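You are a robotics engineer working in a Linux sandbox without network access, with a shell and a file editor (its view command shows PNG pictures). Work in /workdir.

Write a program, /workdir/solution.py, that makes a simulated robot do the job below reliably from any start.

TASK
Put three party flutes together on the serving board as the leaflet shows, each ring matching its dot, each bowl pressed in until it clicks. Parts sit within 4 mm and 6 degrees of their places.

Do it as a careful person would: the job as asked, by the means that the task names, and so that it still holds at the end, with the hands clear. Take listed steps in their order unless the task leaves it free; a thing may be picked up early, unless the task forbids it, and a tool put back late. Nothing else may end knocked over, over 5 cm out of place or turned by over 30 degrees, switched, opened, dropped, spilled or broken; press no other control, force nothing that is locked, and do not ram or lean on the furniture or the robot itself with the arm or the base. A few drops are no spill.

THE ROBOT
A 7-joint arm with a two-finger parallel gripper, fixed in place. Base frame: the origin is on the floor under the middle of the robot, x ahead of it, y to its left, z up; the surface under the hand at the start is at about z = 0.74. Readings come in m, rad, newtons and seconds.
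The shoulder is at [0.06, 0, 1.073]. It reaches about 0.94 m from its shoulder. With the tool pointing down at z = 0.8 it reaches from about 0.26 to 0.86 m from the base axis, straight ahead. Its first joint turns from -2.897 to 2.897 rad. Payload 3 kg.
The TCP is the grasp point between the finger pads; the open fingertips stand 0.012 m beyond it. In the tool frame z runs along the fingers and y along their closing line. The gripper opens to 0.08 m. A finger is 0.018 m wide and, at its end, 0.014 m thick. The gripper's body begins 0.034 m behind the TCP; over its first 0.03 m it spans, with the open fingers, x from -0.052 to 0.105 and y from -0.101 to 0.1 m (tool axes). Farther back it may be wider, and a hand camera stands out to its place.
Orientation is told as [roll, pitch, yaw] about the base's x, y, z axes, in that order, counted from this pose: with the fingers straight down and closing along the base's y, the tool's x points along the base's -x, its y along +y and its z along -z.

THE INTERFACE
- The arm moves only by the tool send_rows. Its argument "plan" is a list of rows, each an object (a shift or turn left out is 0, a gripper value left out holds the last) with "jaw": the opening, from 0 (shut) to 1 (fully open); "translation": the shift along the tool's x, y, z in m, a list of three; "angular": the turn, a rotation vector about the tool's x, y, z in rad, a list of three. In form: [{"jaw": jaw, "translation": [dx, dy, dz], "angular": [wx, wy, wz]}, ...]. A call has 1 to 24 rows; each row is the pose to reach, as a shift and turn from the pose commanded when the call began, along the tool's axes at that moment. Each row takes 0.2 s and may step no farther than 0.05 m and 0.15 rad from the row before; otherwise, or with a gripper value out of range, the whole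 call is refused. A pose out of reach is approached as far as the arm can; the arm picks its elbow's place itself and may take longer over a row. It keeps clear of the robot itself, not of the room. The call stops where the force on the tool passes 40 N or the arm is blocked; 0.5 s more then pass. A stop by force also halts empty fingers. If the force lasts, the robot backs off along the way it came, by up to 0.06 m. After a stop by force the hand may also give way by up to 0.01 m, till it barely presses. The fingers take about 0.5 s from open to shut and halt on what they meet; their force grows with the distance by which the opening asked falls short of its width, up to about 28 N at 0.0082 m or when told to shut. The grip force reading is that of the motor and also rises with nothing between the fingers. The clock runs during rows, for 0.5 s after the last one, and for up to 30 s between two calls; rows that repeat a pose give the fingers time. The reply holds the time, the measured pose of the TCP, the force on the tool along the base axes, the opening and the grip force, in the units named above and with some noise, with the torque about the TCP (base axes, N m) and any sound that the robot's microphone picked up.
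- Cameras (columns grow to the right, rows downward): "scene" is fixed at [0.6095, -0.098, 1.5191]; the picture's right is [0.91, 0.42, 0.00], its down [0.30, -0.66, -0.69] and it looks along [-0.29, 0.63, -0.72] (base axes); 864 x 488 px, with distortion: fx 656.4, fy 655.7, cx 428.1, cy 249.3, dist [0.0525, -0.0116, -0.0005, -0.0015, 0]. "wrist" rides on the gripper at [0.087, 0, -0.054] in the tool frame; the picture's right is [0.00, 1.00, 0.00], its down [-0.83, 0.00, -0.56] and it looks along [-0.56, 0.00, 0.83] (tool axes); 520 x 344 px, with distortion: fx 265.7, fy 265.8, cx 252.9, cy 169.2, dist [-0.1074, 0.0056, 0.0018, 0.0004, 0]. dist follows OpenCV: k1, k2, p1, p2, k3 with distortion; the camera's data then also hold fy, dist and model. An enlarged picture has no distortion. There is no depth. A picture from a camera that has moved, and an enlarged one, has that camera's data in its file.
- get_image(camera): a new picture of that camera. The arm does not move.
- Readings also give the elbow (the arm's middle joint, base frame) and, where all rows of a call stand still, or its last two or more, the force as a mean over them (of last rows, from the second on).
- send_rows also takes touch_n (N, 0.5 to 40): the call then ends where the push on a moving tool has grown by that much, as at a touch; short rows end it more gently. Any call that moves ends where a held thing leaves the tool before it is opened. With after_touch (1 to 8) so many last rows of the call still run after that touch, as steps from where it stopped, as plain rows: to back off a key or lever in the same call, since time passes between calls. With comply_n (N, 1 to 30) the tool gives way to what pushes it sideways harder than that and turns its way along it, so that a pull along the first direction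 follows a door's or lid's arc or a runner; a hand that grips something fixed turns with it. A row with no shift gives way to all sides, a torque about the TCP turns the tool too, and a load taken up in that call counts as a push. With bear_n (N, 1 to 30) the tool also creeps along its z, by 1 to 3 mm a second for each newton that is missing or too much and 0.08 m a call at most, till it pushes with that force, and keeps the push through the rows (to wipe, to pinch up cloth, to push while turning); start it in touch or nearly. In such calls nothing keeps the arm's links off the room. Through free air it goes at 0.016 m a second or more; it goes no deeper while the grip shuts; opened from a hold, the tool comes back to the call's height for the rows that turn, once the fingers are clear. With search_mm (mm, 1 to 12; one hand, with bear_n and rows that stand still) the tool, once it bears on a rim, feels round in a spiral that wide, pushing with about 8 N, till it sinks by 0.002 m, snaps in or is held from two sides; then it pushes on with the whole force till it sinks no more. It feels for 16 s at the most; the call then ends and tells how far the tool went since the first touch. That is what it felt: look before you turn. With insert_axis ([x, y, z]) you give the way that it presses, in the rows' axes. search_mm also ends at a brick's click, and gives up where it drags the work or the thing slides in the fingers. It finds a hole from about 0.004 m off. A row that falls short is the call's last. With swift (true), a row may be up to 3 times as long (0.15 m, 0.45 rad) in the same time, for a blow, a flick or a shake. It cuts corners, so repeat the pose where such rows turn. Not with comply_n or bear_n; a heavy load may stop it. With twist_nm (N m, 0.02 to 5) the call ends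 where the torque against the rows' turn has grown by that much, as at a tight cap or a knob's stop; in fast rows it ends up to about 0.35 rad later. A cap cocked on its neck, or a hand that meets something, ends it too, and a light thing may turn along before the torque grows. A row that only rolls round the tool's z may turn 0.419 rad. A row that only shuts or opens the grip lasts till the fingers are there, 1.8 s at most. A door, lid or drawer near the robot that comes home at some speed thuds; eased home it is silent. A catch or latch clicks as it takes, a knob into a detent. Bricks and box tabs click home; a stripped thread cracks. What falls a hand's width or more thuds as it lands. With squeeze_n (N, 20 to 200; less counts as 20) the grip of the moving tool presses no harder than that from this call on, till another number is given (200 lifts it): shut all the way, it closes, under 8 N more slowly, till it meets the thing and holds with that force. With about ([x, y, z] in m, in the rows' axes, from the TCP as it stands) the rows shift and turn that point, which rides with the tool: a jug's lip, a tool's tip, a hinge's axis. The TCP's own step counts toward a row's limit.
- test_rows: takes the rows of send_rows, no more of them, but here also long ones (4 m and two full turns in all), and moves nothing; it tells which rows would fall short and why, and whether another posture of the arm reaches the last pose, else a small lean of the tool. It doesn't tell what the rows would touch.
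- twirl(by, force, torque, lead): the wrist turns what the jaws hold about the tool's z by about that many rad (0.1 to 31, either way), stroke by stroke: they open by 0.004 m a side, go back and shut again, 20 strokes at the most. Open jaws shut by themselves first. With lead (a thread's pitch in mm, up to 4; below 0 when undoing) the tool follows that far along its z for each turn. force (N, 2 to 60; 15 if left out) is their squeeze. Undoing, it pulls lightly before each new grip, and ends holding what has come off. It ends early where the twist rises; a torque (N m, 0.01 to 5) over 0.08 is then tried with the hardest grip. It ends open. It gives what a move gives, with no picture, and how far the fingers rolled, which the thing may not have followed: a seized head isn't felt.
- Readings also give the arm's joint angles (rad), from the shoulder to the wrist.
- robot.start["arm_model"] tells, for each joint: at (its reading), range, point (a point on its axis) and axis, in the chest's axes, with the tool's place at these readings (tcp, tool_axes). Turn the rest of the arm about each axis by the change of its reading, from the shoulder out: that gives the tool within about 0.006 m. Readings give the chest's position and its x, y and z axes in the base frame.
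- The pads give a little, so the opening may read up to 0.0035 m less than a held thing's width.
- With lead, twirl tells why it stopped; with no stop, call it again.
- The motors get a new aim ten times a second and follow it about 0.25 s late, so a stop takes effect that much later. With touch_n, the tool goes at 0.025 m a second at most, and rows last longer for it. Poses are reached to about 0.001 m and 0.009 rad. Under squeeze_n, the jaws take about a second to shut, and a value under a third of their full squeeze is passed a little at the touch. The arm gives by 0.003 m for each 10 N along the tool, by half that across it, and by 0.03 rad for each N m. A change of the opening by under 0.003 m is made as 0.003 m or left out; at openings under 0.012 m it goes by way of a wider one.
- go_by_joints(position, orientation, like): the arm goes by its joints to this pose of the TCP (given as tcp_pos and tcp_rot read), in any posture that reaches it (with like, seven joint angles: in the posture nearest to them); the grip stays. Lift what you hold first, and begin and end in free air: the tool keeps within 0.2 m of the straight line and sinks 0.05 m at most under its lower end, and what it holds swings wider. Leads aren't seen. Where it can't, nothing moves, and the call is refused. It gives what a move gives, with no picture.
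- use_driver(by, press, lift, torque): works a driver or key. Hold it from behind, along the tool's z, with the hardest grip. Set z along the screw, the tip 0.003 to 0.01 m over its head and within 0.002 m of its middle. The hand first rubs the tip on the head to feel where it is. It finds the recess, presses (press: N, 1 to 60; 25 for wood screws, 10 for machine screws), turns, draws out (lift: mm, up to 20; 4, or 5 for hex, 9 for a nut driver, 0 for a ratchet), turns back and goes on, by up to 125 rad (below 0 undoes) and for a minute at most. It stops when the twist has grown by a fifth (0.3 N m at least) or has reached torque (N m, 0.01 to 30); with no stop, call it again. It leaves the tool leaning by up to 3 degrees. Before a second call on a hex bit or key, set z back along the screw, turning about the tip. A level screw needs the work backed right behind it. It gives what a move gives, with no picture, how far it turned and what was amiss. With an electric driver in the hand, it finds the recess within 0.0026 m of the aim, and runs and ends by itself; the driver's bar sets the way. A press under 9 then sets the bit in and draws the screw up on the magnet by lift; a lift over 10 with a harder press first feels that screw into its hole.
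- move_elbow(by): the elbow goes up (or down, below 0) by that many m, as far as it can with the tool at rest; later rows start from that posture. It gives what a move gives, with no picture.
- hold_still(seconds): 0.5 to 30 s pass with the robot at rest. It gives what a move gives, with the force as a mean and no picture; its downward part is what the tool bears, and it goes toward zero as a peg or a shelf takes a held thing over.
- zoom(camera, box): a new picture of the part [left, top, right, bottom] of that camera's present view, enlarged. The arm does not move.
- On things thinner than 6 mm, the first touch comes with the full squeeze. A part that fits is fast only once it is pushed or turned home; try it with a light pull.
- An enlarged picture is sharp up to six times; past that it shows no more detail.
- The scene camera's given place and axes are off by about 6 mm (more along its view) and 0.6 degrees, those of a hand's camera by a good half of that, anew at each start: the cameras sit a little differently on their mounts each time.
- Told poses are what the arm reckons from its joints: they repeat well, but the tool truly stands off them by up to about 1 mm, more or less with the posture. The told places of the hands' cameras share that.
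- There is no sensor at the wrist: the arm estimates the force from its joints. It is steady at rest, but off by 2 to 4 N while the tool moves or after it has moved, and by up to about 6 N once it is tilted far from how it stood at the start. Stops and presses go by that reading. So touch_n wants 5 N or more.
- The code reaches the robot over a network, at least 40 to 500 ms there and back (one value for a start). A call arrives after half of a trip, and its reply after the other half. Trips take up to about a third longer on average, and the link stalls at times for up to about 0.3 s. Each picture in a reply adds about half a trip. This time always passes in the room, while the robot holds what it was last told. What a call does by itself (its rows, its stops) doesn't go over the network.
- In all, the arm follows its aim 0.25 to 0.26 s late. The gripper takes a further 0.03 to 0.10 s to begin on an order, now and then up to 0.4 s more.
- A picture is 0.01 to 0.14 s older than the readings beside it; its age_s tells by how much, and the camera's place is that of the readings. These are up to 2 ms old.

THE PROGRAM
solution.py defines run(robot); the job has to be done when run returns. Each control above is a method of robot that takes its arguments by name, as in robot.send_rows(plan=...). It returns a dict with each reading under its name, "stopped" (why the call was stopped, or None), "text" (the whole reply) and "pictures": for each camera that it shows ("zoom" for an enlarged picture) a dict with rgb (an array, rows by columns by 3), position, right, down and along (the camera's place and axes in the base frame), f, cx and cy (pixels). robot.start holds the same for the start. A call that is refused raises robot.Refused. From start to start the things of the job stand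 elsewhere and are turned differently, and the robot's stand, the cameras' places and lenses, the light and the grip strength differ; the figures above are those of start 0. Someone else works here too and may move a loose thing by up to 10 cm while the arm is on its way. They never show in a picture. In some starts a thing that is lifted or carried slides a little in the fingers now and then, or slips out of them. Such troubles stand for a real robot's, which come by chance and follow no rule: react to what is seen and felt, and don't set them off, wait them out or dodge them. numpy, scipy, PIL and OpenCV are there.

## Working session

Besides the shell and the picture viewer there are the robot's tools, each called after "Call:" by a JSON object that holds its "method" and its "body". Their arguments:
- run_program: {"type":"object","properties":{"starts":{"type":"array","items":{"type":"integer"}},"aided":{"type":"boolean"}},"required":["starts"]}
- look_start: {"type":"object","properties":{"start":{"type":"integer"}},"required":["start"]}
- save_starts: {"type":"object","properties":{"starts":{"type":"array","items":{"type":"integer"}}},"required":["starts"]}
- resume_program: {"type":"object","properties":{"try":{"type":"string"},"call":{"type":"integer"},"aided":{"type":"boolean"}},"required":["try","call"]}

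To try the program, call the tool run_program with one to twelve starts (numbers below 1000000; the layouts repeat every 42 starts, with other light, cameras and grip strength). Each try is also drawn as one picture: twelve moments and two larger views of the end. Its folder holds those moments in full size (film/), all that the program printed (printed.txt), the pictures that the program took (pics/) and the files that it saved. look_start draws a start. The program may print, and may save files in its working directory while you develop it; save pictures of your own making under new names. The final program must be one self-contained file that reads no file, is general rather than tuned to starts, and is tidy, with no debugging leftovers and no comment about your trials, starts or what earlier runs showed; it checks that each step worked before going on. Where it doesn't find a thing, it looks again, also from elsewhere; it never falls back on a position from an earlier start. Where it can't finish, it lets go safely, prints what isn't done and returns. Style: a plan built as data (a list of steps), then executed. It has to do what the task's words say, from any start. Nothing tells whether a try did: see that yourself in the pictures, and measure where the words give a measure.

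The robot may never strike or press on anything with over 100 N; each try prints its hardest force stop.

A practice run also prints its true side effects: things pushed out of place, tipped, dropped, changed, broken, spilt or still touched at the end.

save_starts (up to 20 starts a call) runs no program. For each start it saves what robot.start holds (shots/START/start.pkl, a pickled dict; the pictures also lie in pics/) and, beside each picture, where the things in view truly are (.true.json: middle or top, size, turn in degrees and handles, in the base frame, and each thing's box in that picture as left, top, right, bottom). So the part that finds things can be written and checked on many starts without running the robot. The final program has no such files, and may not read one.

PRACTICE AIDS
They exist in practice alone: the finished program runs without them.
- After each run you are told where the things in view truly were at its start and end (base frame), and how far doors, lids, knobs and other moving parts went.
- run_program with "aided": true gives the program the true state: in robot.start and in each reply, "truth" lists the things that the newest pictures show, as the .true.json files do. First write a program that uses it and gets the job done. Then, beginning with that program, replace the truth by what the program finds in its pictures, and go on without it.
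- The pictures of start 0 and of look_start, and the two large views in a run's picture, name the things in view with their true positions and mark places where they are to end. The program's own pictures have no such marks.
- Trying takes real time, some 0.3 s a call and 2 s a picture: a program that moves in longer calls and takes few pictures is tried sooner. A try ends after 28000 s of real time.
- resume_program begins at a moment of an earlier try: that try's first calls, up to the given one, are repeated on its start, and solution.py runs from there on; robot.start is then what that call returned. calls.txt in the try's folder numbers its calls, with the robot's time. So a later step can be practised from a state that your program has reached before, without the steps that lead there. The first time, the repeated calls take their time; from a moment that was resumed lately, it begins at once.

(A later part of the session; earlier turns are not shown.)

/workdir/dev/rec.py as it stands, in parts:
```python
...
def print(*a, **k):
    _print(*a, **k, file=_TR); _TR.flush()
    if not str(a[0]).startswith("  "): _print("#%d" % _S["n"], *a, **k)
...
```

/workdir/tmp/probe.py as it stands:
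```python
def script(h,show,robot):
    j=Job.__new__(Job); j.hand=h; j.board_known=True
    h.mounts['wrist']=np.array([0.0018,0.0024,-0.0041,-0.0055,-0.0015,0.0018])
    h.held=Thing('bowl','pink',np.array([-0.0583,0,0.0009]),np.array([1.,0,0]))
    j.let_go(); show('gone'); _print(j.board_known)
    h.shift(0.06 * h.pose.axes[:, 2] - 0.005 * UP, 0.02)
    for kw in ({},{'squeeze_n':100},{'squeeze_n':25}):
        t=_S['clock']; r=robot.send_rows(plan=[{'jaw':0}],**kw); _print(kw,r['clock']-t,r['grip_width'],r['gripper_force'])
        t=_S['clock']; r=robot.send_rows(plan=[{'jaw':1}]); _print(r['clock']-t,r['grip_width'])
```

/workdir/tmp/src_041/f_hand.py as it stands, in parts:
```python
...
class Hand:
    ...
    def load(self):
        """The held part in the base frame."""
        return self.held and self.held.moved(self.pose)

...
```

Call:
{"method": "run_program", "body": {"starts": [199,200,201,202,203,204,205,206,207,208,209,210]}}

```text
start 199: the program ran to its end; ended at 400 s after 288 calls; force stops 0; side effects: none; picture: runs/051_start199/film.png
truly, at the start (base frame, m): serving board middle [0.396, 0.487, 0.749], turned -43.0 degrees; flute foot middle [0.22, 0.438, 0.756], turned 48.0 degrees; red marker ring middle [0.305, 0.327, 0.745], turned -112.0 degrees; flute foot middle [0.444, 0.63, 0.756], turned -142.0 degrees; teal marker ring middle [0.333, 0.41, 0.745], turned -5.0 degrees; flute foot middle [0.34, 0.734, 0.756], turned 45.0 degrees; purple marker ring middle [0.578, 0.54, 0.745], turned 112.0 degrees; flute bowl middle [0.475, 0.274, 0.816], turned -25.0 degrees; flute bowl middle [0.58, 0.241, 0.816], turned -27.0 degrees; flute bowl middle [0.571, 0.337, 0.816], turned -36.0 degrees
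truly, at the end (base frame, m): serving board middle [0.396, 0.487, 0.749], turned -43.0 degrees; flute foot middle [0.402, 0.494, 0.768], turned 68.0 degrees; red marker ring middle [0.338, 0.555, 0.765], turned -68.0 degrees; flute foot middle [0.338, 0.554, 0.768], turned -134.0 degrees; teal marker ring middle [0.401, 0.494, 0.765], turned 61.0 degrees; flute foot middle [0.468, 0.434, 0.768], turned 7.0 degrees; purple marker ring middle [0.468, 0.435, 0.765], turned 52.0 degrees; flute bowl middle [0.402, 0.494, 0.848], turned -145.0 degrees; flute bowl middle [0.338, 0.554, 0.848], turned -131.0 degrees; flute bowl middle [0.468, 0.434, 0.848], turned -115.0 degrees; flute leaflet middle [0.654, 0.683, 0.873], turned -48.0 degrees
The three flutes are put together.

start 200: the program ran to its end; ended at 485 s after 324 calls; force stops 0; side effects: none; picture: runs/051_start200/film.png
truly, at the start (base frame, m): 
truly, at the end (base frame, m): serving board middle [0.416, 0.588, 0.749], turned -51.0 degrees; flute foot middle [0.424, 0.594, 0.768], turned 122.0 degrees; red marker ring middle [0.37, 0.663, 0.765], turned 99.0 degrees; flute foot middle [0.369, 0.662, 0.768], turned 134.0 degrees; teal marker ring middle [0.425, 0.593, 0.765], turned -146.0 degrees; flute foot middle [0.481, 0.526, 0.768], turned 132.0 degrees; purple marker ring middle [0.481, 0.526, 0.765], turned 4.0 degrees; flute bowl middle [0.424, 0.594, 0.848], turned -126.0 degrees; flute bowl middle [0.369, 0.662, 0.848], turned -151.0 degrees; flute bowl middle [0.481, 0.526, 0.848], turned -155.0 degrees; flute leaflet middle [0.605, 0.815, 0.873], turned -56.0 degrees
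put the foot at the red dot: the foot is not as it was seen
The three flutes are put together.

start 201: the program ran to its end; ended at 411 s after 283 calls; force stops 0; side effects: none; picture: runs/051_start201/film.png
truly, at the start (base frame, m): serving board middle [0.602, 0.104, 0.749], turned 93.0 degrees; flute foot middle [0.72, 0.251, 0.756], turned 109.0 degrees; red marker ring middle [0.817, -0.161, 0.745], turned -125.0 degrees; flute foot middle [0.766, 0.37, 0.756], turned 29.0 degrees; teal marker ring middle [0.679, 0.325, 0.745], turned 148.0 degrees; flute foot middle [0.849, 0.175, 0.756], turned 15.0 degrees; purple marker ring middle [0.825, 0.012, 0.745], turned -28.0 degrees; flute bowl middle [0.604, -0.088, 0.816], turned -82.0 degrees; flute bowl middle [0.672, -0.167, 0.816], turned -105.0 degrees; flute bowl middle [0.797, -0.081, 0.816], turned -114.0 degrees
truly, at the end (base frame, m): serving board middle [0.602, 0.104, 0.749], turned 93.0 degrees; flute foot middle [0.588, 0.191, 0.768], turned 109.0 degrees; red marker ring middle [0.596, 0.016, 0.765], turned -94.0 degrees; flute foot middle [0.592, 0.103, 0.768], turned 81.0 degrees; teal marker ring middle [0.593, 0.103, 0.765], turned 126.0 degrees; flute foot middle [0.596, 0.015, 0.768], turned -75.0 degrees; purple marker ring middle [0.588, 0.192, 0.765], turned -65.0 degrees; flute bowl middle [0.592, 0.103, 0.848], turned -166.0 degrees; flute bowl middle [0.588, 0.191, 0.848], turned -150.0 degrees; flute bowl middle [0.596, 0.015, 0.848], turned -118.0 degrees; flute leaflet middle [1.032, 0.096, 0.873], turned -95.0 degrees
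The three flutes are put together.

start 202: the program ran to its end; ended at 635 s after 335 calls; force stops 0; side effects: none; picture: runs/051_start202/film.png
truly, at the start (base frame, m): serving board middle [0.525, 0.17, 0.749], turned -90.0 degrees; flute foot middle [0.408, 0.053, 0.756], turned 157.0 degrees; red marker ring middle [0.565, -0.054, 0.745], turned 9.0 degrees; flute foot middle [0.585, 0.431, 0.756], turned -178.0 degrees; teal marker ring middle [0.504, 0.522, 0.745], turned 92.0 degrees; flute foot middle [0.686, 0.287, 0.756], turned -169.0 degrees; purple marker ring middle [0.316, 0.264, 0.745], turned 50.0 degrees; flute bowl middle [0.488, -0.028, 0.816], turned -84.0 degrees; flute bowl middle [0.498, -0.134, 0.816], turned -120.0 degrees; flute bowl middle [0.655, 0.073, 0.816], turned -78.0 degrees
truly, at the end (base frame, m): serving board middle [0.525, 0.17, 0.749], turned -90.0 degrees; flute foot middle [0.536, 0.082, 0.768], turned -166.0 degrees; red marker ring middle [0.535, 0.259, 0.765], turned 120.0 degrees; flute foot middle [0.536, 0.258, 0.768], turned 160.0 degrees; teal marker ring middle [0.535, 0.169, 0.765], turned 107.0 degrees; flute foot middle [0.535, 0.169, 0.768], turned -102.0 degrees; purple marker ring middle [0.536, 0.082, 0.765], turned 110.0 degrees; flute bowl middle [0.535, 0.169, 0.848], turned 146.0 degrees; flute bowl middle [0.536, 0.082, 0.848], turned 164.0 degrees; flute bowl middle [0.536, 0.258, 0.848], turned -73.0 degrees; flute leaflet middle [0.864, 0.182, 0.873], turned -89.0 degrees
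put the ring at the red dot: the ring is not as it was seen
put the bowl at the teal dot: a part had to be put elsewhere first
The three flutes are put together.

start 203: the program ran to its end; ended at 479 s after 302 calls; force stops 0; side effects: none; picture: runs/051_start203/film.png
truly, at the start (base frame, m): 
truly, at the end (base frame, m): serving board middle [0.426, 0.378, 0.749], turned -170.0 degrees; flute foot middle [0.428, 0.368, 0.768], turned 41.0 degrees; red marker ring middle [0.514, 0.382, 0.765], turned 82.0 degrees; flute foot middle [0.515, 0.382, 0.768], turned 137.0 degrees; teal marker ring middle [0.428, 0.368, 0.765], turned -126.0 degrees; flute foot middle [0.341, 0.355, 0.768], turned 16.0 degrees; purple marker ring middle [0.341, 0.355, 0.765], turned 59.0 degrees; flute bowl middle [0.515, 0.382, 0.848], turned -119.0 degrees; flute bowl middle [0.428, 0.368, 0.848], turned -153.0 degrees; flute bowl middle [0.341, 0.355, 0.848], turned -103.0 degrees
The three flutes are put together.

start 204: the program ran to its end; ended at 1939 s after 1099 calls; force stops 0; side effects: none; picture: runs/051_start204/film.png
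truly, at the start (base frame, m): serving board middle [0.38, 0.58, 0.749], turned -44.0 degrees; flute foot middle [0.519, 0.662, 0.756], turned -98.0 degrees; red marker ring middle [0.321, 0.482, 0.745], turned -154.0 degrees; flute foot middle [0.097, 0.774, 0.756], turned -178.0 degrees; teal marker ring middle [0.346, 0.763, 0.745], turned 147.0 degrees; flute foot middle [0.245, 0.744, 0.756], turned -162.0 degrees; purple marker ring middle [0.477, 0.27, 0.745], turned 79.0 degrees; flute bowl middle [0.385, 0.424, 0.816], turned -37.0 degrees; flute bowl middle [0.634, 0.369, 0.816], turned -58.0 degrees; flute bowl middle [0.601, 0.459, 0.816], turned -34.0 degrees; e-shaped letter middle [0.788, 0.259, 0.794], turned -45.0 degrees
truly, at the end (base frame, m): serving board middle [0.389, 0.541, 0.749], turned -46.0 degrees; flute foot middle [0.397, 0.548, 0.768], turned 92.0 degrees; red marker ring middle [0.334, 0.611, 0.765], turned -179.0 degrees; flute foot middle [0.195, 0.695, 0.768], turned 55.0 degrees; teal marker ring middle [0.162, 0.715, 0.763], turned -115.0 degrees; flute foot middle [0.334, 0.611, 0.768], turned -174.0 degrees; purple marker ring middle [0.397, 0.548, 0.765], turned 135.0 degrees; flute bowl middle [0.334, 0.611, 0.848], turned -107.0 degrees; flute bowl middle [0.127, 0.736, 0.765], turned -121.0 degrees; flute bowl middle [0.601, 0.459, 0.816], turned -34.0 degrees
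put the bowl at the teal dot: the bowl was not seen in its place
put the foot at the purple dot: the foot cannot be got at
put the foot at the purple dot: the foot cannot be got at
put the foot at the purple dot: the foot cannot be got at
put the foot at the purple dot: the foot cannot be got at
put the foot at the purple dot: the foot cannot be got at
put the foot at the purple dot: the foot cannot be got at
put the foot at the purple dot: the foot cannot be got at
put the foot at the purple dot: the foot cannot be got at
put the ring at the teal dot: a part had to be put elsewhere first
put the ring at the teal dot: the hand met something on its way
put the ring at the teal dot: the hand met something on its way
put the ring at the teal dot: the hand met something on its way
put the ring at the teal dot: the hand met something on its way
put the ring at the teal dot: the hand met something on its way
put the ring at the teal dot: the hand met something on its way
put the ring at the teal dot: the hand met something on its way
Not done: put the foot at the purple dot; put the ring at the teal dot; put the ring at the purple dot; put the bowl at the teal dot; press the bowl at the teal dot till it clicks; put the bowl at the purple dot; press the bowl at the purple dot till it clicks

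start 205: the program ran to its end; ended at 576 s after 387 calls; force stops 0; side effects: none; picture: runs/051_start205/film.png
truly, at the start (base frame, m): serving board middle [0.386, 0.592, 0.749], turned -132.0 degrees; flute foot middle [0.255, 0.745, 0.756], turned 10.0 degrees; red marker ring middle [0.437, 0.494, 0.745], turned -117.0 degrees; flute foot middle [0.164, 0.477, 0.756], turned -79.0 degrees; teal marker ring middle [0.583, 0.578, 0.745], turned 60.0 degrees; flute foot middle [0.111, 0.668, 0.756], turned -44.0 degrees; purple marker ring middle [0.538, 0.378, 0.745], turned -66.0 degrees; flute bowl middle [0.52, 0.482, 0.816], turned -39.0 degrees; flute bowl middle [0.519, 0.263, 0.816], turned -12.0 degrees; flute bowl middle [0.63, 0.486, 0.816], turned -50.0 degrees
truly, at the end (base frame, m): serving board middle [0.386, 0.592, 0.749], turned -132.0 degrees; flute foot middle [0.394, 0.585, 0.768], turned 18.0 degrees; red marker ring middle [0.452, 0.65, 0.765], turned -176.0 degrees; flute foot middle [0.335, 0.519, 0.768], turned -84.0 degrees; teal marker ring middle [0.395, 0.585, 0.765], turned 52.0 degrees; flute foot middle [0.452, 0.651, 0.768], turned -96.0 degrees; purple marker ring middle [0.334, 0.519, 0.765], turned -7.0 degrees; flute bowl middle [0.452, 0.651, 0.848], turned -155.0 degrees; flute bowl middle [0.335, 0.519, 0.848], turned -156.0 degrees; flute bowl middle [0.394, 0.585, 0.848], turned -152.0 degrees; flute leaflet middle [0.608, 0.81, 0.873], turned -42.0 degrees
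put the ring at the teal dot: a part had to be put elsewhere first
put the ring at the purple dot: the ring left the fingers
put the ring at the purple dot: the ring left the fingers
The three flutes are put together.

start 206: the program ran to its end; ended at 441 s after 300 calls; force stops 0; side effects: none; picture: runs/051_start206/film.png
truly, at the start (base frame, m): 
truly, at the end (base frame, m): serving board middle [0.395, 0.537, 0.749], turned -47.0 degrees; flute foot middle [0.464, 0.48, 0.768], turned 59.0 degrees; red marker ring middle [0.342, 0.607, 0.765], turned 144.0 degrees; flute foot middle [0.404, 0.544, 0.768], turned -20.0 degrees; teal marker ring middle [0.404, 0.544, 0.765], turned -158.0 degrees; flute foot middle [0.342, 0.607, 0.768], turned -35.0 degrees; purple marker ring middle [0.465, 0.48, 0.765], turned -38.0 degrees; flute bowl middle [0.404, 0.544, 0.848], turned -129.0 degrees; flute bowl middle [0.342, 0.607, 0.848], turned -101.0 degrees; flute bowl middle [0.464, 0.48, 0.848], turned -129.0 degrees; flute leaflet middle [0.539, 0.817, 0.873], turned -56.0 degrees
put the ring at the teal dot: the ring left the fingers
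The three flutes are put together.

start 207: the program ran to its end; ended at 488 s after 295 calls; force stops 0; side effects: none; picture: runs/051_start207/film.png
truly, at the start (base frame, m): serving board middle [0.376, 0.364, 0.749], turned 18.0 degrees; flute foot middle [0.172, 0.626, 0.756], turned 138.0 degrees; red marker ring middle [0.668, 0.229, 0.745], turned 172.0 degrees; flute foot middle [0.384, 0.705, 0.756], turned -13.0 degrees; teal marker ring middle [0.326, 0.55, 0.745], turned -145.0 degrees; flute foot middle [0.529, 0.587, 0.756], turned 166.0 degrees; purple marker ring middle [0.451, 0.649, 0.745], turned -162.0 degrees; flute bowl middle [0.529, 0.217, 0.816], turned -38.0 degrees; flute bowl middle [0.692, 0.382, 0.816], turned -49.0 degrees; flute bowl middle [0.664, 0.467, 0.816], turned -53.0 degrees
truly, at the end (base frame, m): serving board middle [0.376, 0.364, 0.749], turned 18.0 degrees; flute foot middle [0.456, 0.401, 0.768], turned 93.0 degrees; red marker ring middle [0.288, 0.348, 0.765], turned 173.0 degrees; flute foot middle [0.288, 0.347, 0.768], turned -170.0 degrees; teal marker ring middle [0.373, 0.373, 0.765], turned -160.0 degrees; flute foot middle [0.373, 0.373, 0.768], turned 151.0 degrees; purple marker ring middle [0.456, 0.401, 0.765], turned -178.0 degrees; flute bowl middle [0.456, 0.401, 0.848], turned -91.0 degrees; flute bowl middle [0.373, 0.373, 0.848], turned -138.0 degrees; flute bowl middle [0.288, 0.347, 0.848], turned -113.0 degrees
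The three flutes are put together.

start 208: the program ran to its end; ended at 482 s after 289 calls; force stops 0; side effects: none; picture: runs/051_start208/film.png
truly, at the start (base frame, m): serving board middle [0.351, 0.534, 0.749], turned 23.0 degrees; flute foot middle [0.112, 0.561, 0.756], turned 159.0 degrees; red marker ring middle [0.542, 0.601, 0.745], turned -72.0 degrees; flute foot middle [0.176, 0.82, 0.756], turned 120.0 degrees; teal marker ring middle [0.031, 0.677, 0.745], turned 138.0 degrees; flute foot middle [0.471, 0.711, 0.756], turned -23.0 degrees; purple marker ring middle [0.279, 0.762, 0.745], turned -81.0 degrees; flute bowl middle [0.434, 0.404, 0.816], turned -40.0 degrees; flute bowl middle [0.528, 0.37, 0.816], turned -71.0 degrees; flute bowl middle [0.567, 0.481, 0.816], turned -40.0 degrees; e-shaped letter middle [0.752, 0.294, 0.794], turned -45.0 degrees; s-shaped letter middle [0.806, 0.24, 0.794], turned 135.0 degrees
truly, at the end (base frame, m): serving board middle [0.351, 0.534, 0.749], turned 23.0 degrees; flute foot middle [0.428, 0.577, 0.768], turned 106.0 degrees; red marker ring middle [0.266, 0.509, 0.765], turned -87.0 degrees; flute foot middle [0.266, 0.509, 0.768], turned -158.0 degrees; teal marker ring middle [0.346, 0.544, 0.765], turned 109.0 degrees; flute foot middle [0.347, 0.544, 0.768], turned -44.0 degrees; purple marker ring middle [0.427, 0.577, 0.765], turned -7.0 degrees; flute bowl middle [0.428, 0.577, 0.848], turned -176.0 degrees; flute bowl middle [0.347, 0.544, 0.848], turned -105.0 degrees; flute bowl middle [0.266, 0.509, 0.848], turned -133.0 degrees; flute leaflet middle [0.684, 0.751, 0.873], turned -41.0 degrees
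The three flutes are put together.

start 209: the program ran to its end; ended at 538 s after 340 calls; force stops 0; side effects: none; picture: runs/051_start209/film.png
truly, at the start (base frame, m): 
truly, at the end (base frame, m): serving board middle [0.5, -0.314, 0.749], turned -135.0 degrees; flute foot middle [0.446, -0.384, 0.768], turned 160.0 degrees; red marker ring middle [0.569, -0.259, 0.765], turned -171.0 degrees; flute foot middle [0.508, -0.321, 0.768], turned 68.0 degrees; teal marker ring middle [0.508, -0.321, 0.765], turned 175.0 degrees; flute foot middle [0.569, -0.258, 0.768], turned -168.0 degrees; purple marker ring middle [0.446, -0.385, 0.765], turned 138.0 degrees; flute bowl middle [0.508, -0.321, 0.848], turned 165.0 degrees; flute bowl middle [0.569, -0.258, 0.848], turned 81.0 degrees; flute bowl middle [0.446, -0.384, 0.848], turned -159.0 degrees; flute leaflet middle [0.792, -0.488, 0.873], turned -134.0 degrees
put the ring at the red dot: the ring left the fingers
put the ring at the purple dot: the fingers missed the ring
The three flutes are put together.

start 210: the program ran to its end; ended at 643 s after 386 calls; force stops 0; side effects: none; picture: runs/051_start210/film.png
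truly, at the start (base frame, m): 
truly, at the end (base frame, m): serving board middle [0.357, 0.527, 0.749], turned -45.0 degrees; flute foot middle [0.427, 0.471, 0.768], turned -44.0 degrees; red marker ring middle [0.302, 0.598, 0.765], turned 78.0 degrees; flute foot middle [0.303, 0.597, 0.768], turned 67.0 degrees; teal marker ring middle [0.365, 0.532, 0.765], turned -169.0 degrees; flute foot middle [0.364, 0.533, 0.768], turned 55.0 degrees; purple marker ring middle [0.428, 0.471, 0.765], turned 159.0 degrees; flute bowl middle [0.427, 0.471, 0.848], turned -84.0 degrees; flute bowl middle [0.303, 0.597, 0.848], turned -123.0 degrees; flute bowl middle [0.364, 0.533, 0.848], turned -125.0 degrees; flute leaflet middle [0.647, 0.699, 0.873], turned -49.0 degrees
put the ring at the teal dot: the ring left the fingers
put the bowl at the red dot: the bowl left the fingers
put the bowl at the red dot: a part had to be put elsewhere first
The three flutes are put together.
```

View /workdir/runs/050_start189/film.png

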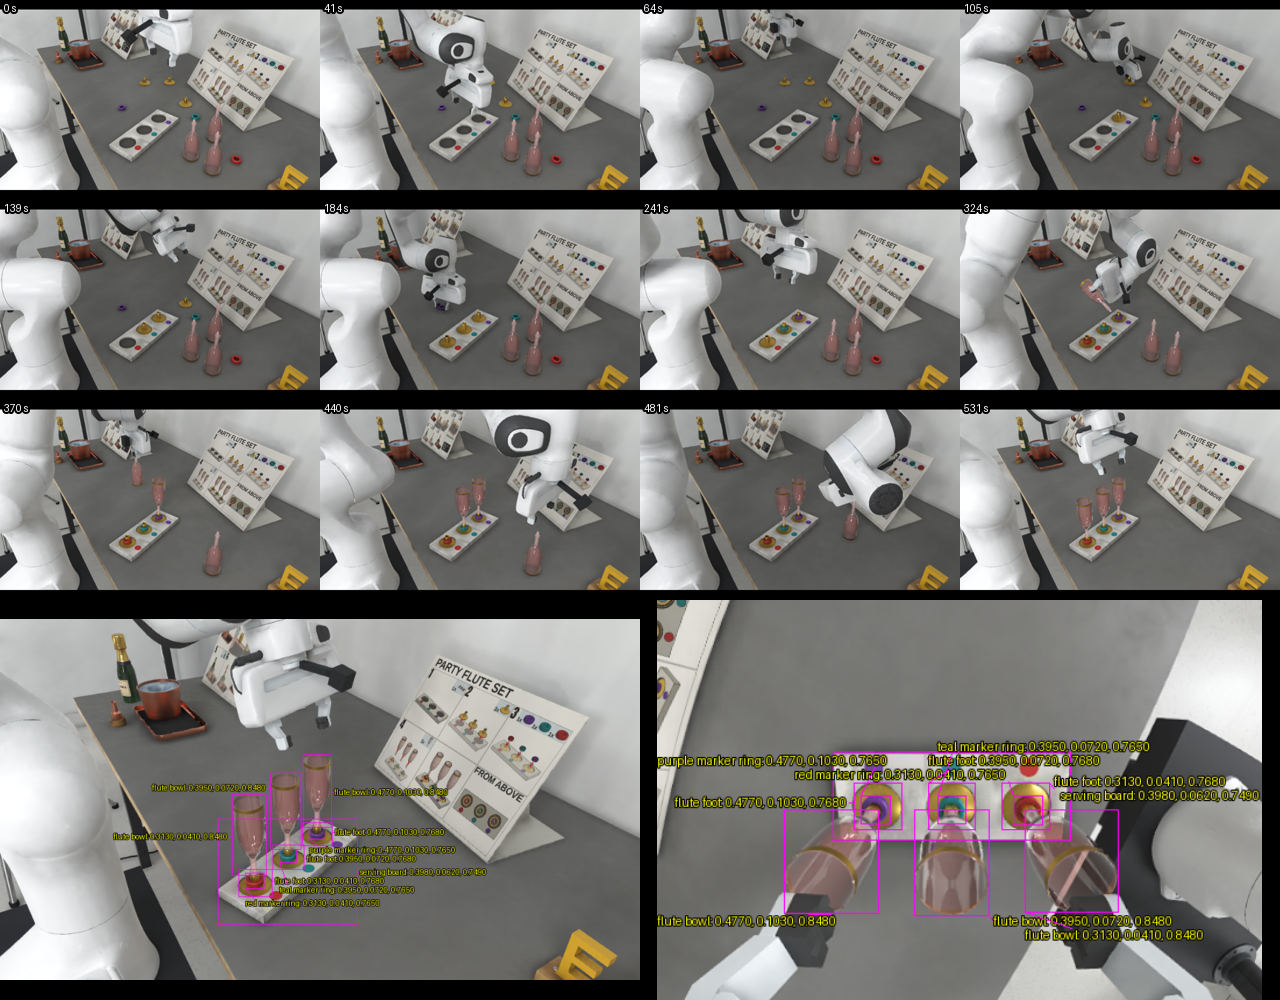

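```bash
cd /workdir; cp -r src tmp/src_051; cp solution.py tmp/final_051.py; ls runs/051_start204/film | tr '\n' ' '; ls runs/051_start204/pics | grep png | head -90 | tr '\n' ' '; echo; sed -n 170,300p runs/051_start204/calls.txt | awk '{printf "%s:%s:%s ", $1,$2,substr($4,1,4)} NR%14==0{print ""}'
```

```text
00_0s.png 01_86s.png 02_194s.png 03_369s.png 04_552s.png 05_796s.png 06_1224s.png 07_1515s.png 08_1651s.png 09_1832s.png 10_1883s.png 11_1939s.png 000_scene.png 000_wrist.png 004_wrist.png 008_wrist.png 012_wrist.png 016_wrist.png 020_wrist.png 025_wrist.png 030_wrist.png 031_scene.png 032_scene.png 036_scene.png 037_wrist.png 039_wrist.png 052_scene.png 055_wrist.png 065_wrist.png 069_scene.png 070_wrist.png 072_wrist.png 086_scene.png 089_wrist.png 098_wrist.png 1003_wrist.png 1008_wrist.png 1013_wrist.png 1016_wrist.png 1019_wrist.png 1022_wrist.png 1027_wrist.png 102_scene.png 1031_wrist.png 1035_wrist.png 1039_wrist.png 103_wrist.png 1043_wrist.png 1047_wrist.png 1050_wrist.png 1053_wrist.png 1056_wrist.png 1059_wrist.png 105_wrist.png 1062_wrist.png 1065_wrist.png 1068_wrist.png 1071_wrist.png 1073_scene.png 1074_wrist.png 1076_wrist.png 1090_scene.png 1093_wrist.png 1097_scene.png 1100_wrist.png 1103_scene.png 1108_scene.png 1111_wrist.png 1116_scene.png 1119_wrist.png 1124_scene.png 1127_wrist.png 1132_scene.png 1135_wrist.png 1140_scene.png 1143_wrist.png 1148_scene.png 1151_wrist.png 115_scene.png 118_wrist.png 124_wrist.png 127_scene.png 128_wrist.png 131_wrist.png 142_scene.png 144_wrist.png 153_wrist.png 156_scene.png 157_wrist.png 160_wrist.png 171_scene.png 173_wrist.png 178_wrist.png 182_scene.png 183_wrist.png 186_wrist.png 198_scene.png 200_wrist.png 205_wrist.png 209_scene.png 210_wrist.png 213_wrist.png 
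170:279.1:send 171:279.4:get_ 172:280.7:send 173:280.9:get_ 174:283.0:send 175:285.8:send 176:287.0:send 177:288.6:send 178:288.9:get_ 179:291.4:send 180:297.2:send 181:297.4:get_ 182:297.8:get_ 183:300.0:send 
184:302.9:send 185:303.1:get_ 186:307.1:send 187:308.1:send 188:309.1:send 189:310.2:send 190:311.2:send 191:312.2:send 192:313.9:send 193:319.4:send 194:321.4:send 195:321.7:get_ 196:322.8:send 197:323.8:send 
198:324.0:get_ 199:326.1:send 200:327.1:send 201:328.1:send 202:330.0:send 203:331.0:send 204:331.9:send 205:332.9:send 206:334.1:send 207:335.1:send 208:336.1:send 209:337.6:send 210:337.9:get_ 211:339.6:send 
212:339.9:get_ 213:342.9:send 214:348.7:send 215:349.6:send 216:349.9:get_ 217:350.3:get_ 218:352.6:send 219:355.5:send 220:355.7:get_ 221:359.9:send 222:360.8:send 223:361.8:send 224:362.8:send 225:364.0:send 
226:365.1:send 227:366.8:send 228:368.6:send 229:374.2:send 230:376.8:send 231:377.1:get_ 232:378.2:send 233:379.1:send 234:379.4:get_ 235:381.9:send 236:382.8:send 237:383.8:send 238:384.8:send 239:387.3:send 
240:388.3:send 241:389.3:send 242:390.2:send 243:391.2:send 244:392.2:send 245:393.1:send 246:394.1:send 247:395.3:send 248:395.5:get_ 249:396.7:send 250:397.9:send 251:399.6:send 252:400.7:send 253:401.0:get_ 
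254:402.4:send 255:403.6:send 256:405.2:send 257:406.8:send 258:407.1:get_ 259:408.3:send 260:409.3:send 261:410.5:send 262:411.7:send 263:413.3:send 264:413.6:get_ 265:416.7:send 266:422.3:send 267:423.8:send 
268:424.9:send 269:425.2:get_ 270:429.7:send 271:430.9:send 272:431.1:get_ 273:437.4:send 274:438.5:send 275:438.8:get_ 276:444.6:send 277:445.8:send 278:446.1:get_ 279:451.0:send 280:452.1:send 281:452.4:get_ 
282:455.5:send 283:460.1:send 284:461.3:send 285:461.5:get_ 286:463.0:send 287:466.7:send 288:467.9:send 289:468.1:get_ 290:472.8:send 291:476.5:send 292:477.7:send 293:478.0:get_ 294:479.5:send 295:483.5:send 
296:484.7:send 297:484.9:get_ 298:489.6:send 299:495.2:send 300:496.8:send 
```

View /workdir/runs/051_start204/film.png

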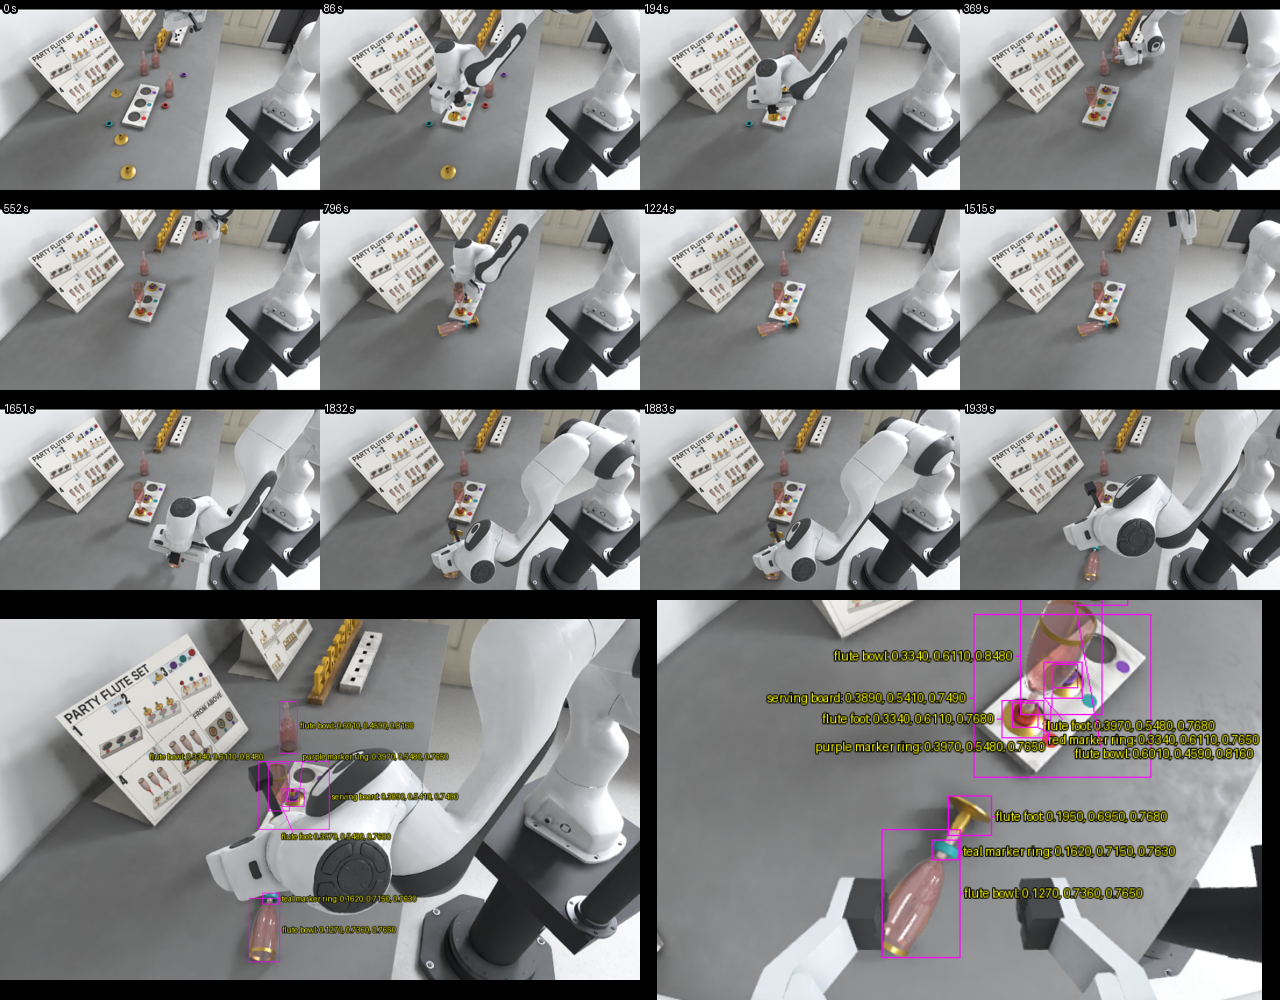

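```bash
cd /workdir && python3 - <<'E'
import glob,os,cv2,numpy as np
fs=sorted(glob.glob('runs/051_start204/pics/*wrist.png'),key=lambda f:int(os.path.basename(f).split('_')[0]))
fs=[f for f in fs if 255<=int(os.path.basename(f).split('_')[0])<=330][:9]
print([os.path.basename(f) for f in fs])
ims=[cv2.imread(f) for f in fs]
for im,f in zip(ims,fs): cv2.putText(im,os.path.basename(f)[:3],(5,20),0,0.7,(0,255,255),2)
cv2.imwrite('tmp/cling204.png',np.vstack([np.hstack(ims[i:i+3]) for i in (0,3,6)]))
E
grep -l -i "cling" runs/*/solution.py | head -1; grep -c "" runs/051_start204/calls.txt
```

```text
['265_wrist.png', '279_wrist.png', '285_wrist.png', '290_wrist.png', '296_wrist.png', '302_wrist.png', '305_wrist.png', '308_wrist.png', '312_wrist.png']
runs/023_start71/solution.py
1099
```

View /workdir/tmp/cling204.png

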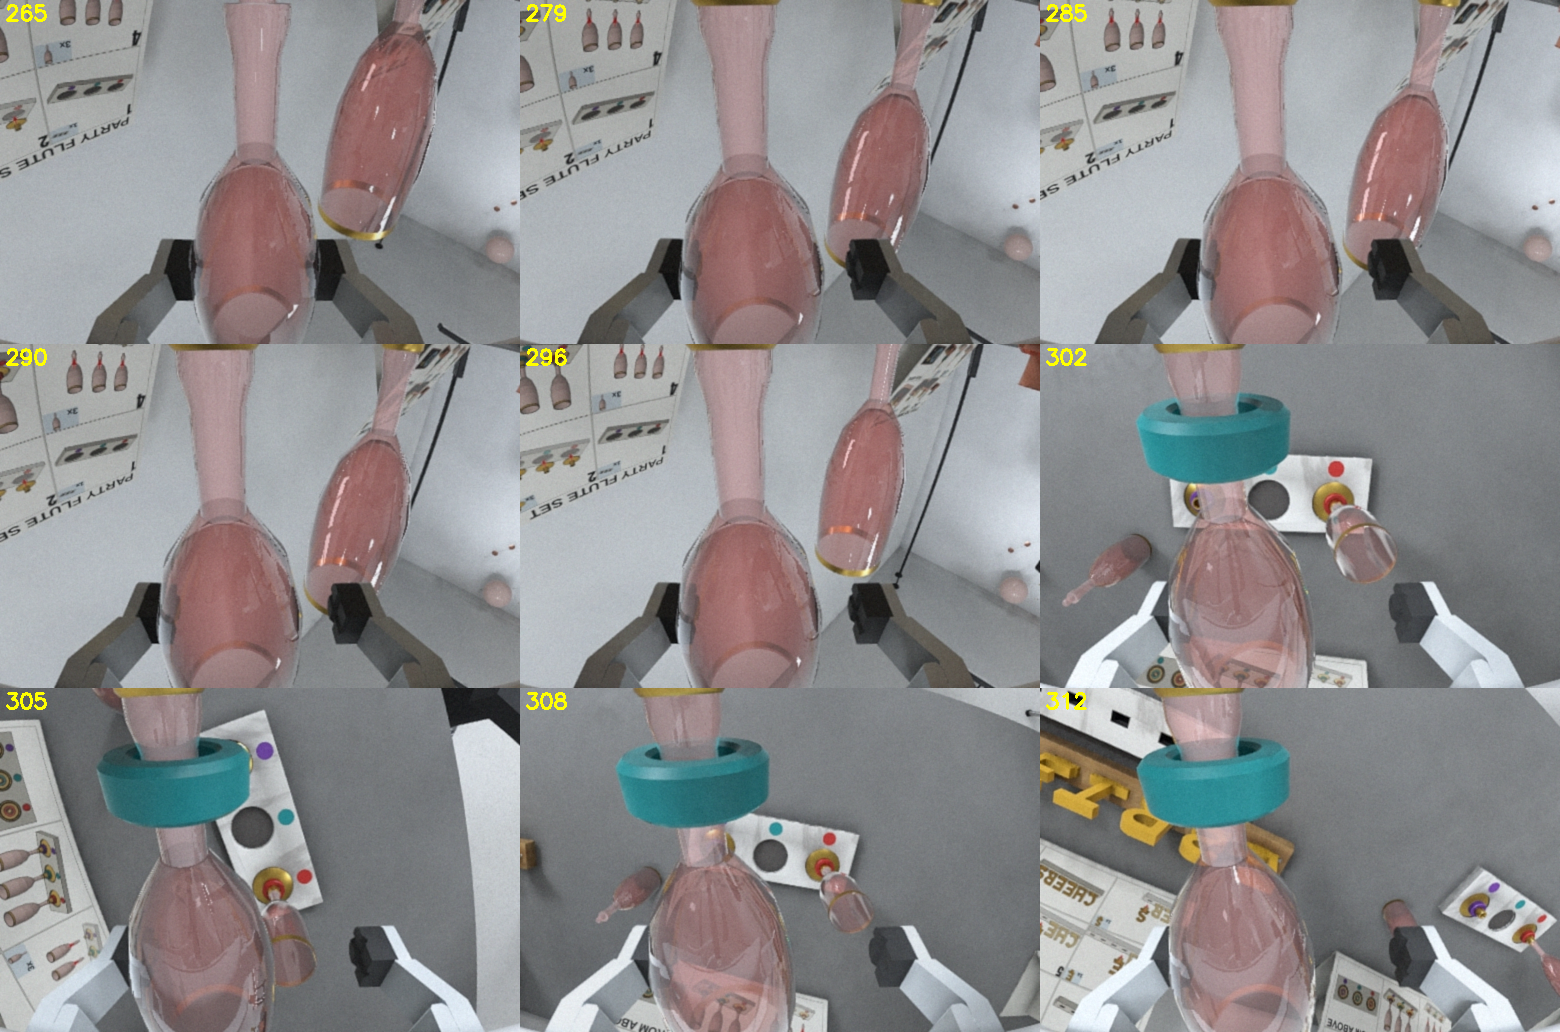

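```bash
cd /workdir && cat > tmp/cl.py <<'E'
import pickle,glob,numpy as np,os
rows=[]
for f in sorted(glob.glob('runs/0[2-4]*/log.pkl')):
    try: L=pickle.load(open(f,'rb'))
    except Exception: continue
    C=[e for e in L if e[0]=='call']
    for i,e in enumerate(C):
        if 'snap' in str(e[4].get('heard')):
            j=i
            while j<len(C) and C[j][4].get('grip_width',0)<0.055: j+=1
            k=i
            while k>0 and C[k][4].get('grip_width',0)<0.0495: k-=1
            if j+2>=len(C): continue
            held=[c[4] for c in C[k+1:j] if 'grip_width' in c[4]]
            if not held: continue
            cling=any(c[4].get('grip_width',1)<0.052 for c in C[j+1:j+4])
            rows.append((f[5:-8],e[1],cling,max(h['gripper_force'] for h in held),min(h['grip_width'] for h in held),max(h['ft_force'][2] for h in held),[round(h['grip_width']*1000,1) for h in held]))
print(len(rows))
for r in rows:
    if r[2] or 'start71' in r[0]: print(r)
g=np.array([r[3] for r in rows]);w=np.array([r[4] for r in rows]);p=np.array([r[5] for r in rows])
print('grip',np.percentile(g,[0,10,25,50,75,90,100]));print('w',np.percentile(w,[0,2,10,50,90,100]));print('press',np.percentile(p,[0,10,50,90,98,100]))
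E
python3 tmp/cl.py; cat > solution.py <<'E'
import numpy as np, cv2
def run(robot):
    def show(tag, r): print(tag, r["tcp_pos"], r["ft_force"], r["grip_width"], r["gripper_force"], r["stopped"])
    def look(tag):
        rgb = np.asarray(robot.get_image(camera="wrist")["pictures"]["wrist"]["rgb"], float)
        m = (rgb[30:90, 150:330, 0] - rgb[30:90, 150:330, 1]) > 10
        print("   look", tag, round(150 + np.nonzero(m)[1].mean(), 1))
    def move(tag, t=(0, 0, 0), a=(0, 0, 0), n=1, jaw=None, **k):
        rows = [dict(translation=[x * i / n for x in t], angular=[x * i / n for x in a], **({} if jaw is None else {"jaw": jaw / 0.08})) for i in range(1, n + 1)]
        show(tag, robot.send_rows(plan=rows, **k))
    show("start", robot.start)
    look("held")
    z = robot.zoom(camera="wrist", box=[150, 200, 360, 340])["pictures"]["zoom"]["rgb"]
    move("open", jaw=0.063); look("open")
    z2 = robot.zoom(camera="wrist", box=[130, 200, 340, 340])["pictures"]["zoom"]["rgb"]
    cv2.imwrite("pads.png", np.hstack([z, z2])[..., ::-1])
    #EXP
    for i in range(3):
        move("down", (0.0015, 0, 0)); look("down")
E
cp solution.py tmp/probe.py
```

```text
367
('020_start71', 225, False, 33.7, 0.043, 16.3, [43.1, 44.2, 43.1, 43.0, 43.0, 43.1, 43.1, 43.0, 43.0, 43.0, 43.0, 43.0, 43.0, 43.0, 43.0, 43.0, 43.0, 43.0, 43.0, 43.0])
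('020_start71', 261, False, 34.5, 0.0431, 34.5, [43.1, 43.1, 44.9, 45.2, 45.2, 45.2, 45.2, 45.2, 45.2, 45.2, 45.2, 45.4, 45.4, 45.4, 45.4, 45.4, 45.4, 45.4, 45.4, 45.4])
('024_start101', 270, True, 28.8, 0.0441, 24.4, [44.3, 44.3, 44.1, 44.1, 44.1, 44.1, 44.1, 44.1, 44.1, 44.1, 44.1, 44.1, 44.1, 44.1, 44.1, 44.1, 44.1])
('024_start45', 277, True, 29.4, 0.0438, 18.6, [44.0, 44.0, 44.0, 43.8, 43.8, 43.8, 43.8, 43.8, 43.8, 43.8, 43.8, 43.8, 43.8, 43.8, 43.8, 43.8, 43.8, 43.8, 43.8, 43.8, 43.8, 43.8, 43.8, 43.8, 43.8, 43.8, 43.8, 43.8])
('024_start72', 204, True, 35.0, 0.0427, 14.1, [43.0, 43.0, 43.0, 42.7, 42.7, 42.7, 42.7, 42.7, 42.7, 42.7, 42.7, 42.7, 42.7, 42.7, 42.7])
('027_start87', 270, True, 29.2, 0.0437, 12.7, [44.0, 44.0, 43.7, 43.7, 43.7, 43.7, 43.7, 43.7, 43.7, 43.7, 43.7, 43.7, 43.7, 43.7, 43.7])
('027_start90', 205, True, 30.2, 0.0438, 19.0, [43.9, 43.9, 43.8, 43.8, 43.8, 43.8, 43.8, 43.8, 43.8, 43.8, 43.8, 43.8, 43.8, 43.8])
('027_start91', 251, True, 40.3, 0.043, 18.8, [43.4, 43.4, 43.4, 43.4, 43.2, 43.2, 43.2, 43.2, 43.2, 43.2, 43.0, 43.0, 43.0, 43.0, 43.0, 43.0, 43.0, 43.0, 43.0, 43.0, 43.0, 43.0, 43.0, 43.0, 43.0, 43.0, 43.0])
('027_start92', 216, True, 41.4, 0.0427, 20.1, [42.8, 42.8, 42.8, 42.8, 42.8, 42.8, 42.8, 42.8, 42.8, 42.8, 42.8, 42.8, 42.8, 42.8, 42.8, 42.8, 42.8, 42.8, 42.8, 42.8, 42.8, 42.8, 42.8, 42.8, 42.8, 42.8, 42.8, 42.8, 42.8, 42.7])
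('027_start97', 237, True, 25.7, 0.0442, 25.8, [44.4, 44.4, 44.4, 44.4, 44.4, 44.4, 44.4, 44.4, 44.4, 44.4, 44.4, 44.4, 44.4, 44.2, 44.2])
('033_start138', 235, True, 40.9, 0.0426, 19.9, [42.7, 42.7, 42.6, 42.6, 42.6, 42.6, 42.6, 42.6, 42.6, 42.6, 42.6, 42.6, 42.6, 42.6, 42.6, 42.6, 42.6, 42.6])
('033_start140', 311, True, 32.0, 0.0431, 22.3, [43.3, 43.3, 43.3, 43.3, 43.3, 43.3, 43.3, 43.3, 43.3, 43.3, 43.3, 43.3, 43.3, 43.3, 43.1, 43.1, 43.1, 43.1, 43.1, 43.1, 43.1, 43.1, 43.1, 43.1, 43.1, 43.1, 43.1, 43.1, 43.1, 43.1, 43.1, 43.1, 43.1, 43.1])
('039_start154', 251, True, 26.7, 0.0441, 15.2, [46.0, 44.1, 44.1, 44.1, 44.1, 44.1, 44.1, 44.1, 44.1, 44.1, 44.1, 44.1, 44.1, 44.1, 44.1, 44.1, 44.1])
('039_start159', 251, True, 22.0, 0.0441, 22.1, [44.3, 44.1, 44.1, 44.1, 44.1, 44.1, 44.1, 44.1, 44.1, 44.1, 44.1, 44.1, 44.1, 44.1, 44.1, 44.1, 44.1, 44.1, 44.1, 44.1])
('039_start162', 301, True, 32.2, 0.0437, 22.6, [45.8, 44.0, 43.8, 43.8, 43.8, 43.8, 43.8, 43.7, 43.7, 43.7, 43.7, 43.7, 43.7, 43.7, 43.8, 43.8, 43.8, 43.8, 43.8, 43.8])
('040_start169', 290, True, 37.2, 0.0426, 20.6, [45.2, 42.9, 42.9, 42.9, 42.6, 42.6, 42.6, 42.6, 42.6, 42.6, 42.6, 42.6, 42.6, 42.6, 42.6, 42.6, 42.6])
('040_start170', 294, True, 25.5, 0.0439, 15.4, [44.3, 46.3, 44.3, 44.1, 44.1, 44.1, 43.9, 43.9, 43.9, 43.9, 43.9, 43.9, 43.9, 43.9, 43.9, 43.9, 43.9, 43.9])
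('040_start171', 273, True, 26.6, 0.0438, 18.0, [46.6, 44.6, 44.6, 44.2, 44.0, 44.0, 44.0, 44.0, 43.8, 43.8, 43.8, 43.8, 43.8, 43.8, 43.8, 43.8])
grip [22.   25.62 29.1  32.8  36.9  41.04 44.1 ]
w [0.0414 0.0422 0.0427 0.0433 0.0441 0.0445]
press [ 9.2  13.9  18.3  22.84 26.14 34.5 ]
```

Call:
{"method": "resume_program", "body": {"try": "051_start204", "call": 246}}

```text
start 204: the program ran to its end; ended at 401 s after 11 calls; force stops 0; side effects: flute bowl1 is still touched; picture: runs/052_start204/film.png
truly, at the start (base frame, m): serving board middle [0.38, 0.58, 0.749], turned -44.0 degrees; flute foot middle [0.519, 0.662, 0.756], turned -98.0 degrees; red marker ring middle [0.321, 0.482, 0.745], turned -154.0 degrees; flute foot middle [0.097, 0.774, 0.756], turned -178.0 degrees; teal marker ring middle [0.346, 0.763, 0.745], turned 147.0 degrees; flute foot middle [0.245, 0.744, 0.756], turned -162.0 degrees; purple marker ring middle [0.477, 0.27, 0.745], turned 79.0 degrees; flute bowl middle [0.385, 0.424, 0.816], turned -37.0 degrees; flute bowl middle [0.634, 0.369, 0.816], turned -58.0 degrees; flute bowl middle [0.601, 0.459, 0.816], turned -34.0 degrees; e-shaped letter middle [0.788, 0.259, 0.794], turned -45.0 degrees
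truly, at the end (base frame, m): serving board middle [0.385, 0.576, 0.749], turned -44.0 degrees; flute foot middle [0.456, 0.522, 0.768], turned 27.0 degrees; red marker ring middle [0.33, 0.645, 0.765], turned -177.0 degrees; flute foot middle [0.394, 0.583, 0.768], turned 137.0 degrees; teal marker ring middle [0.394, 0.583, 0.765], turned 79.0 degrees; flute foot middle [0.33, 0.645, 0.768], turned -172.0 degrees; flute bowl middle [0.33, 0.645, 0.848], turned -105.0 degrees; flute bowl middle [0.395, 0.582, 0.848], turned -121.0 degrees; flute bowl middle [0.601, 0.459, 0.816], turned -34.0 degrees; flute leaflet middle [0.683, 0.759, 0.873], turned -54.0 degrees
start [0.3882, 0.5854, 0.8703] [-0.1, 0.6, 4.3] 0.0444 38.3 None
   look held 255.6
open [0.3864, 0.5861, 0.8709] [-2.0, 3.0, 3.9] 0.0629 0.0 None
   look open 210.7
down [0.3867, 0.5864, 0.8706] [-2.9, 1.8, 8.3] 0.0629 0.0 None
   look down 212.1
down [0.3866, 0.5864, 0.8704] [-2.8, 2.1, 10.4] 0.0629 0.0 None
   look down 212.7
down [0.3865, 0.5866, 0.8701] [-2.9, 1.8, 12.8] 0.0629 0.1 None
   look down 213.6
```

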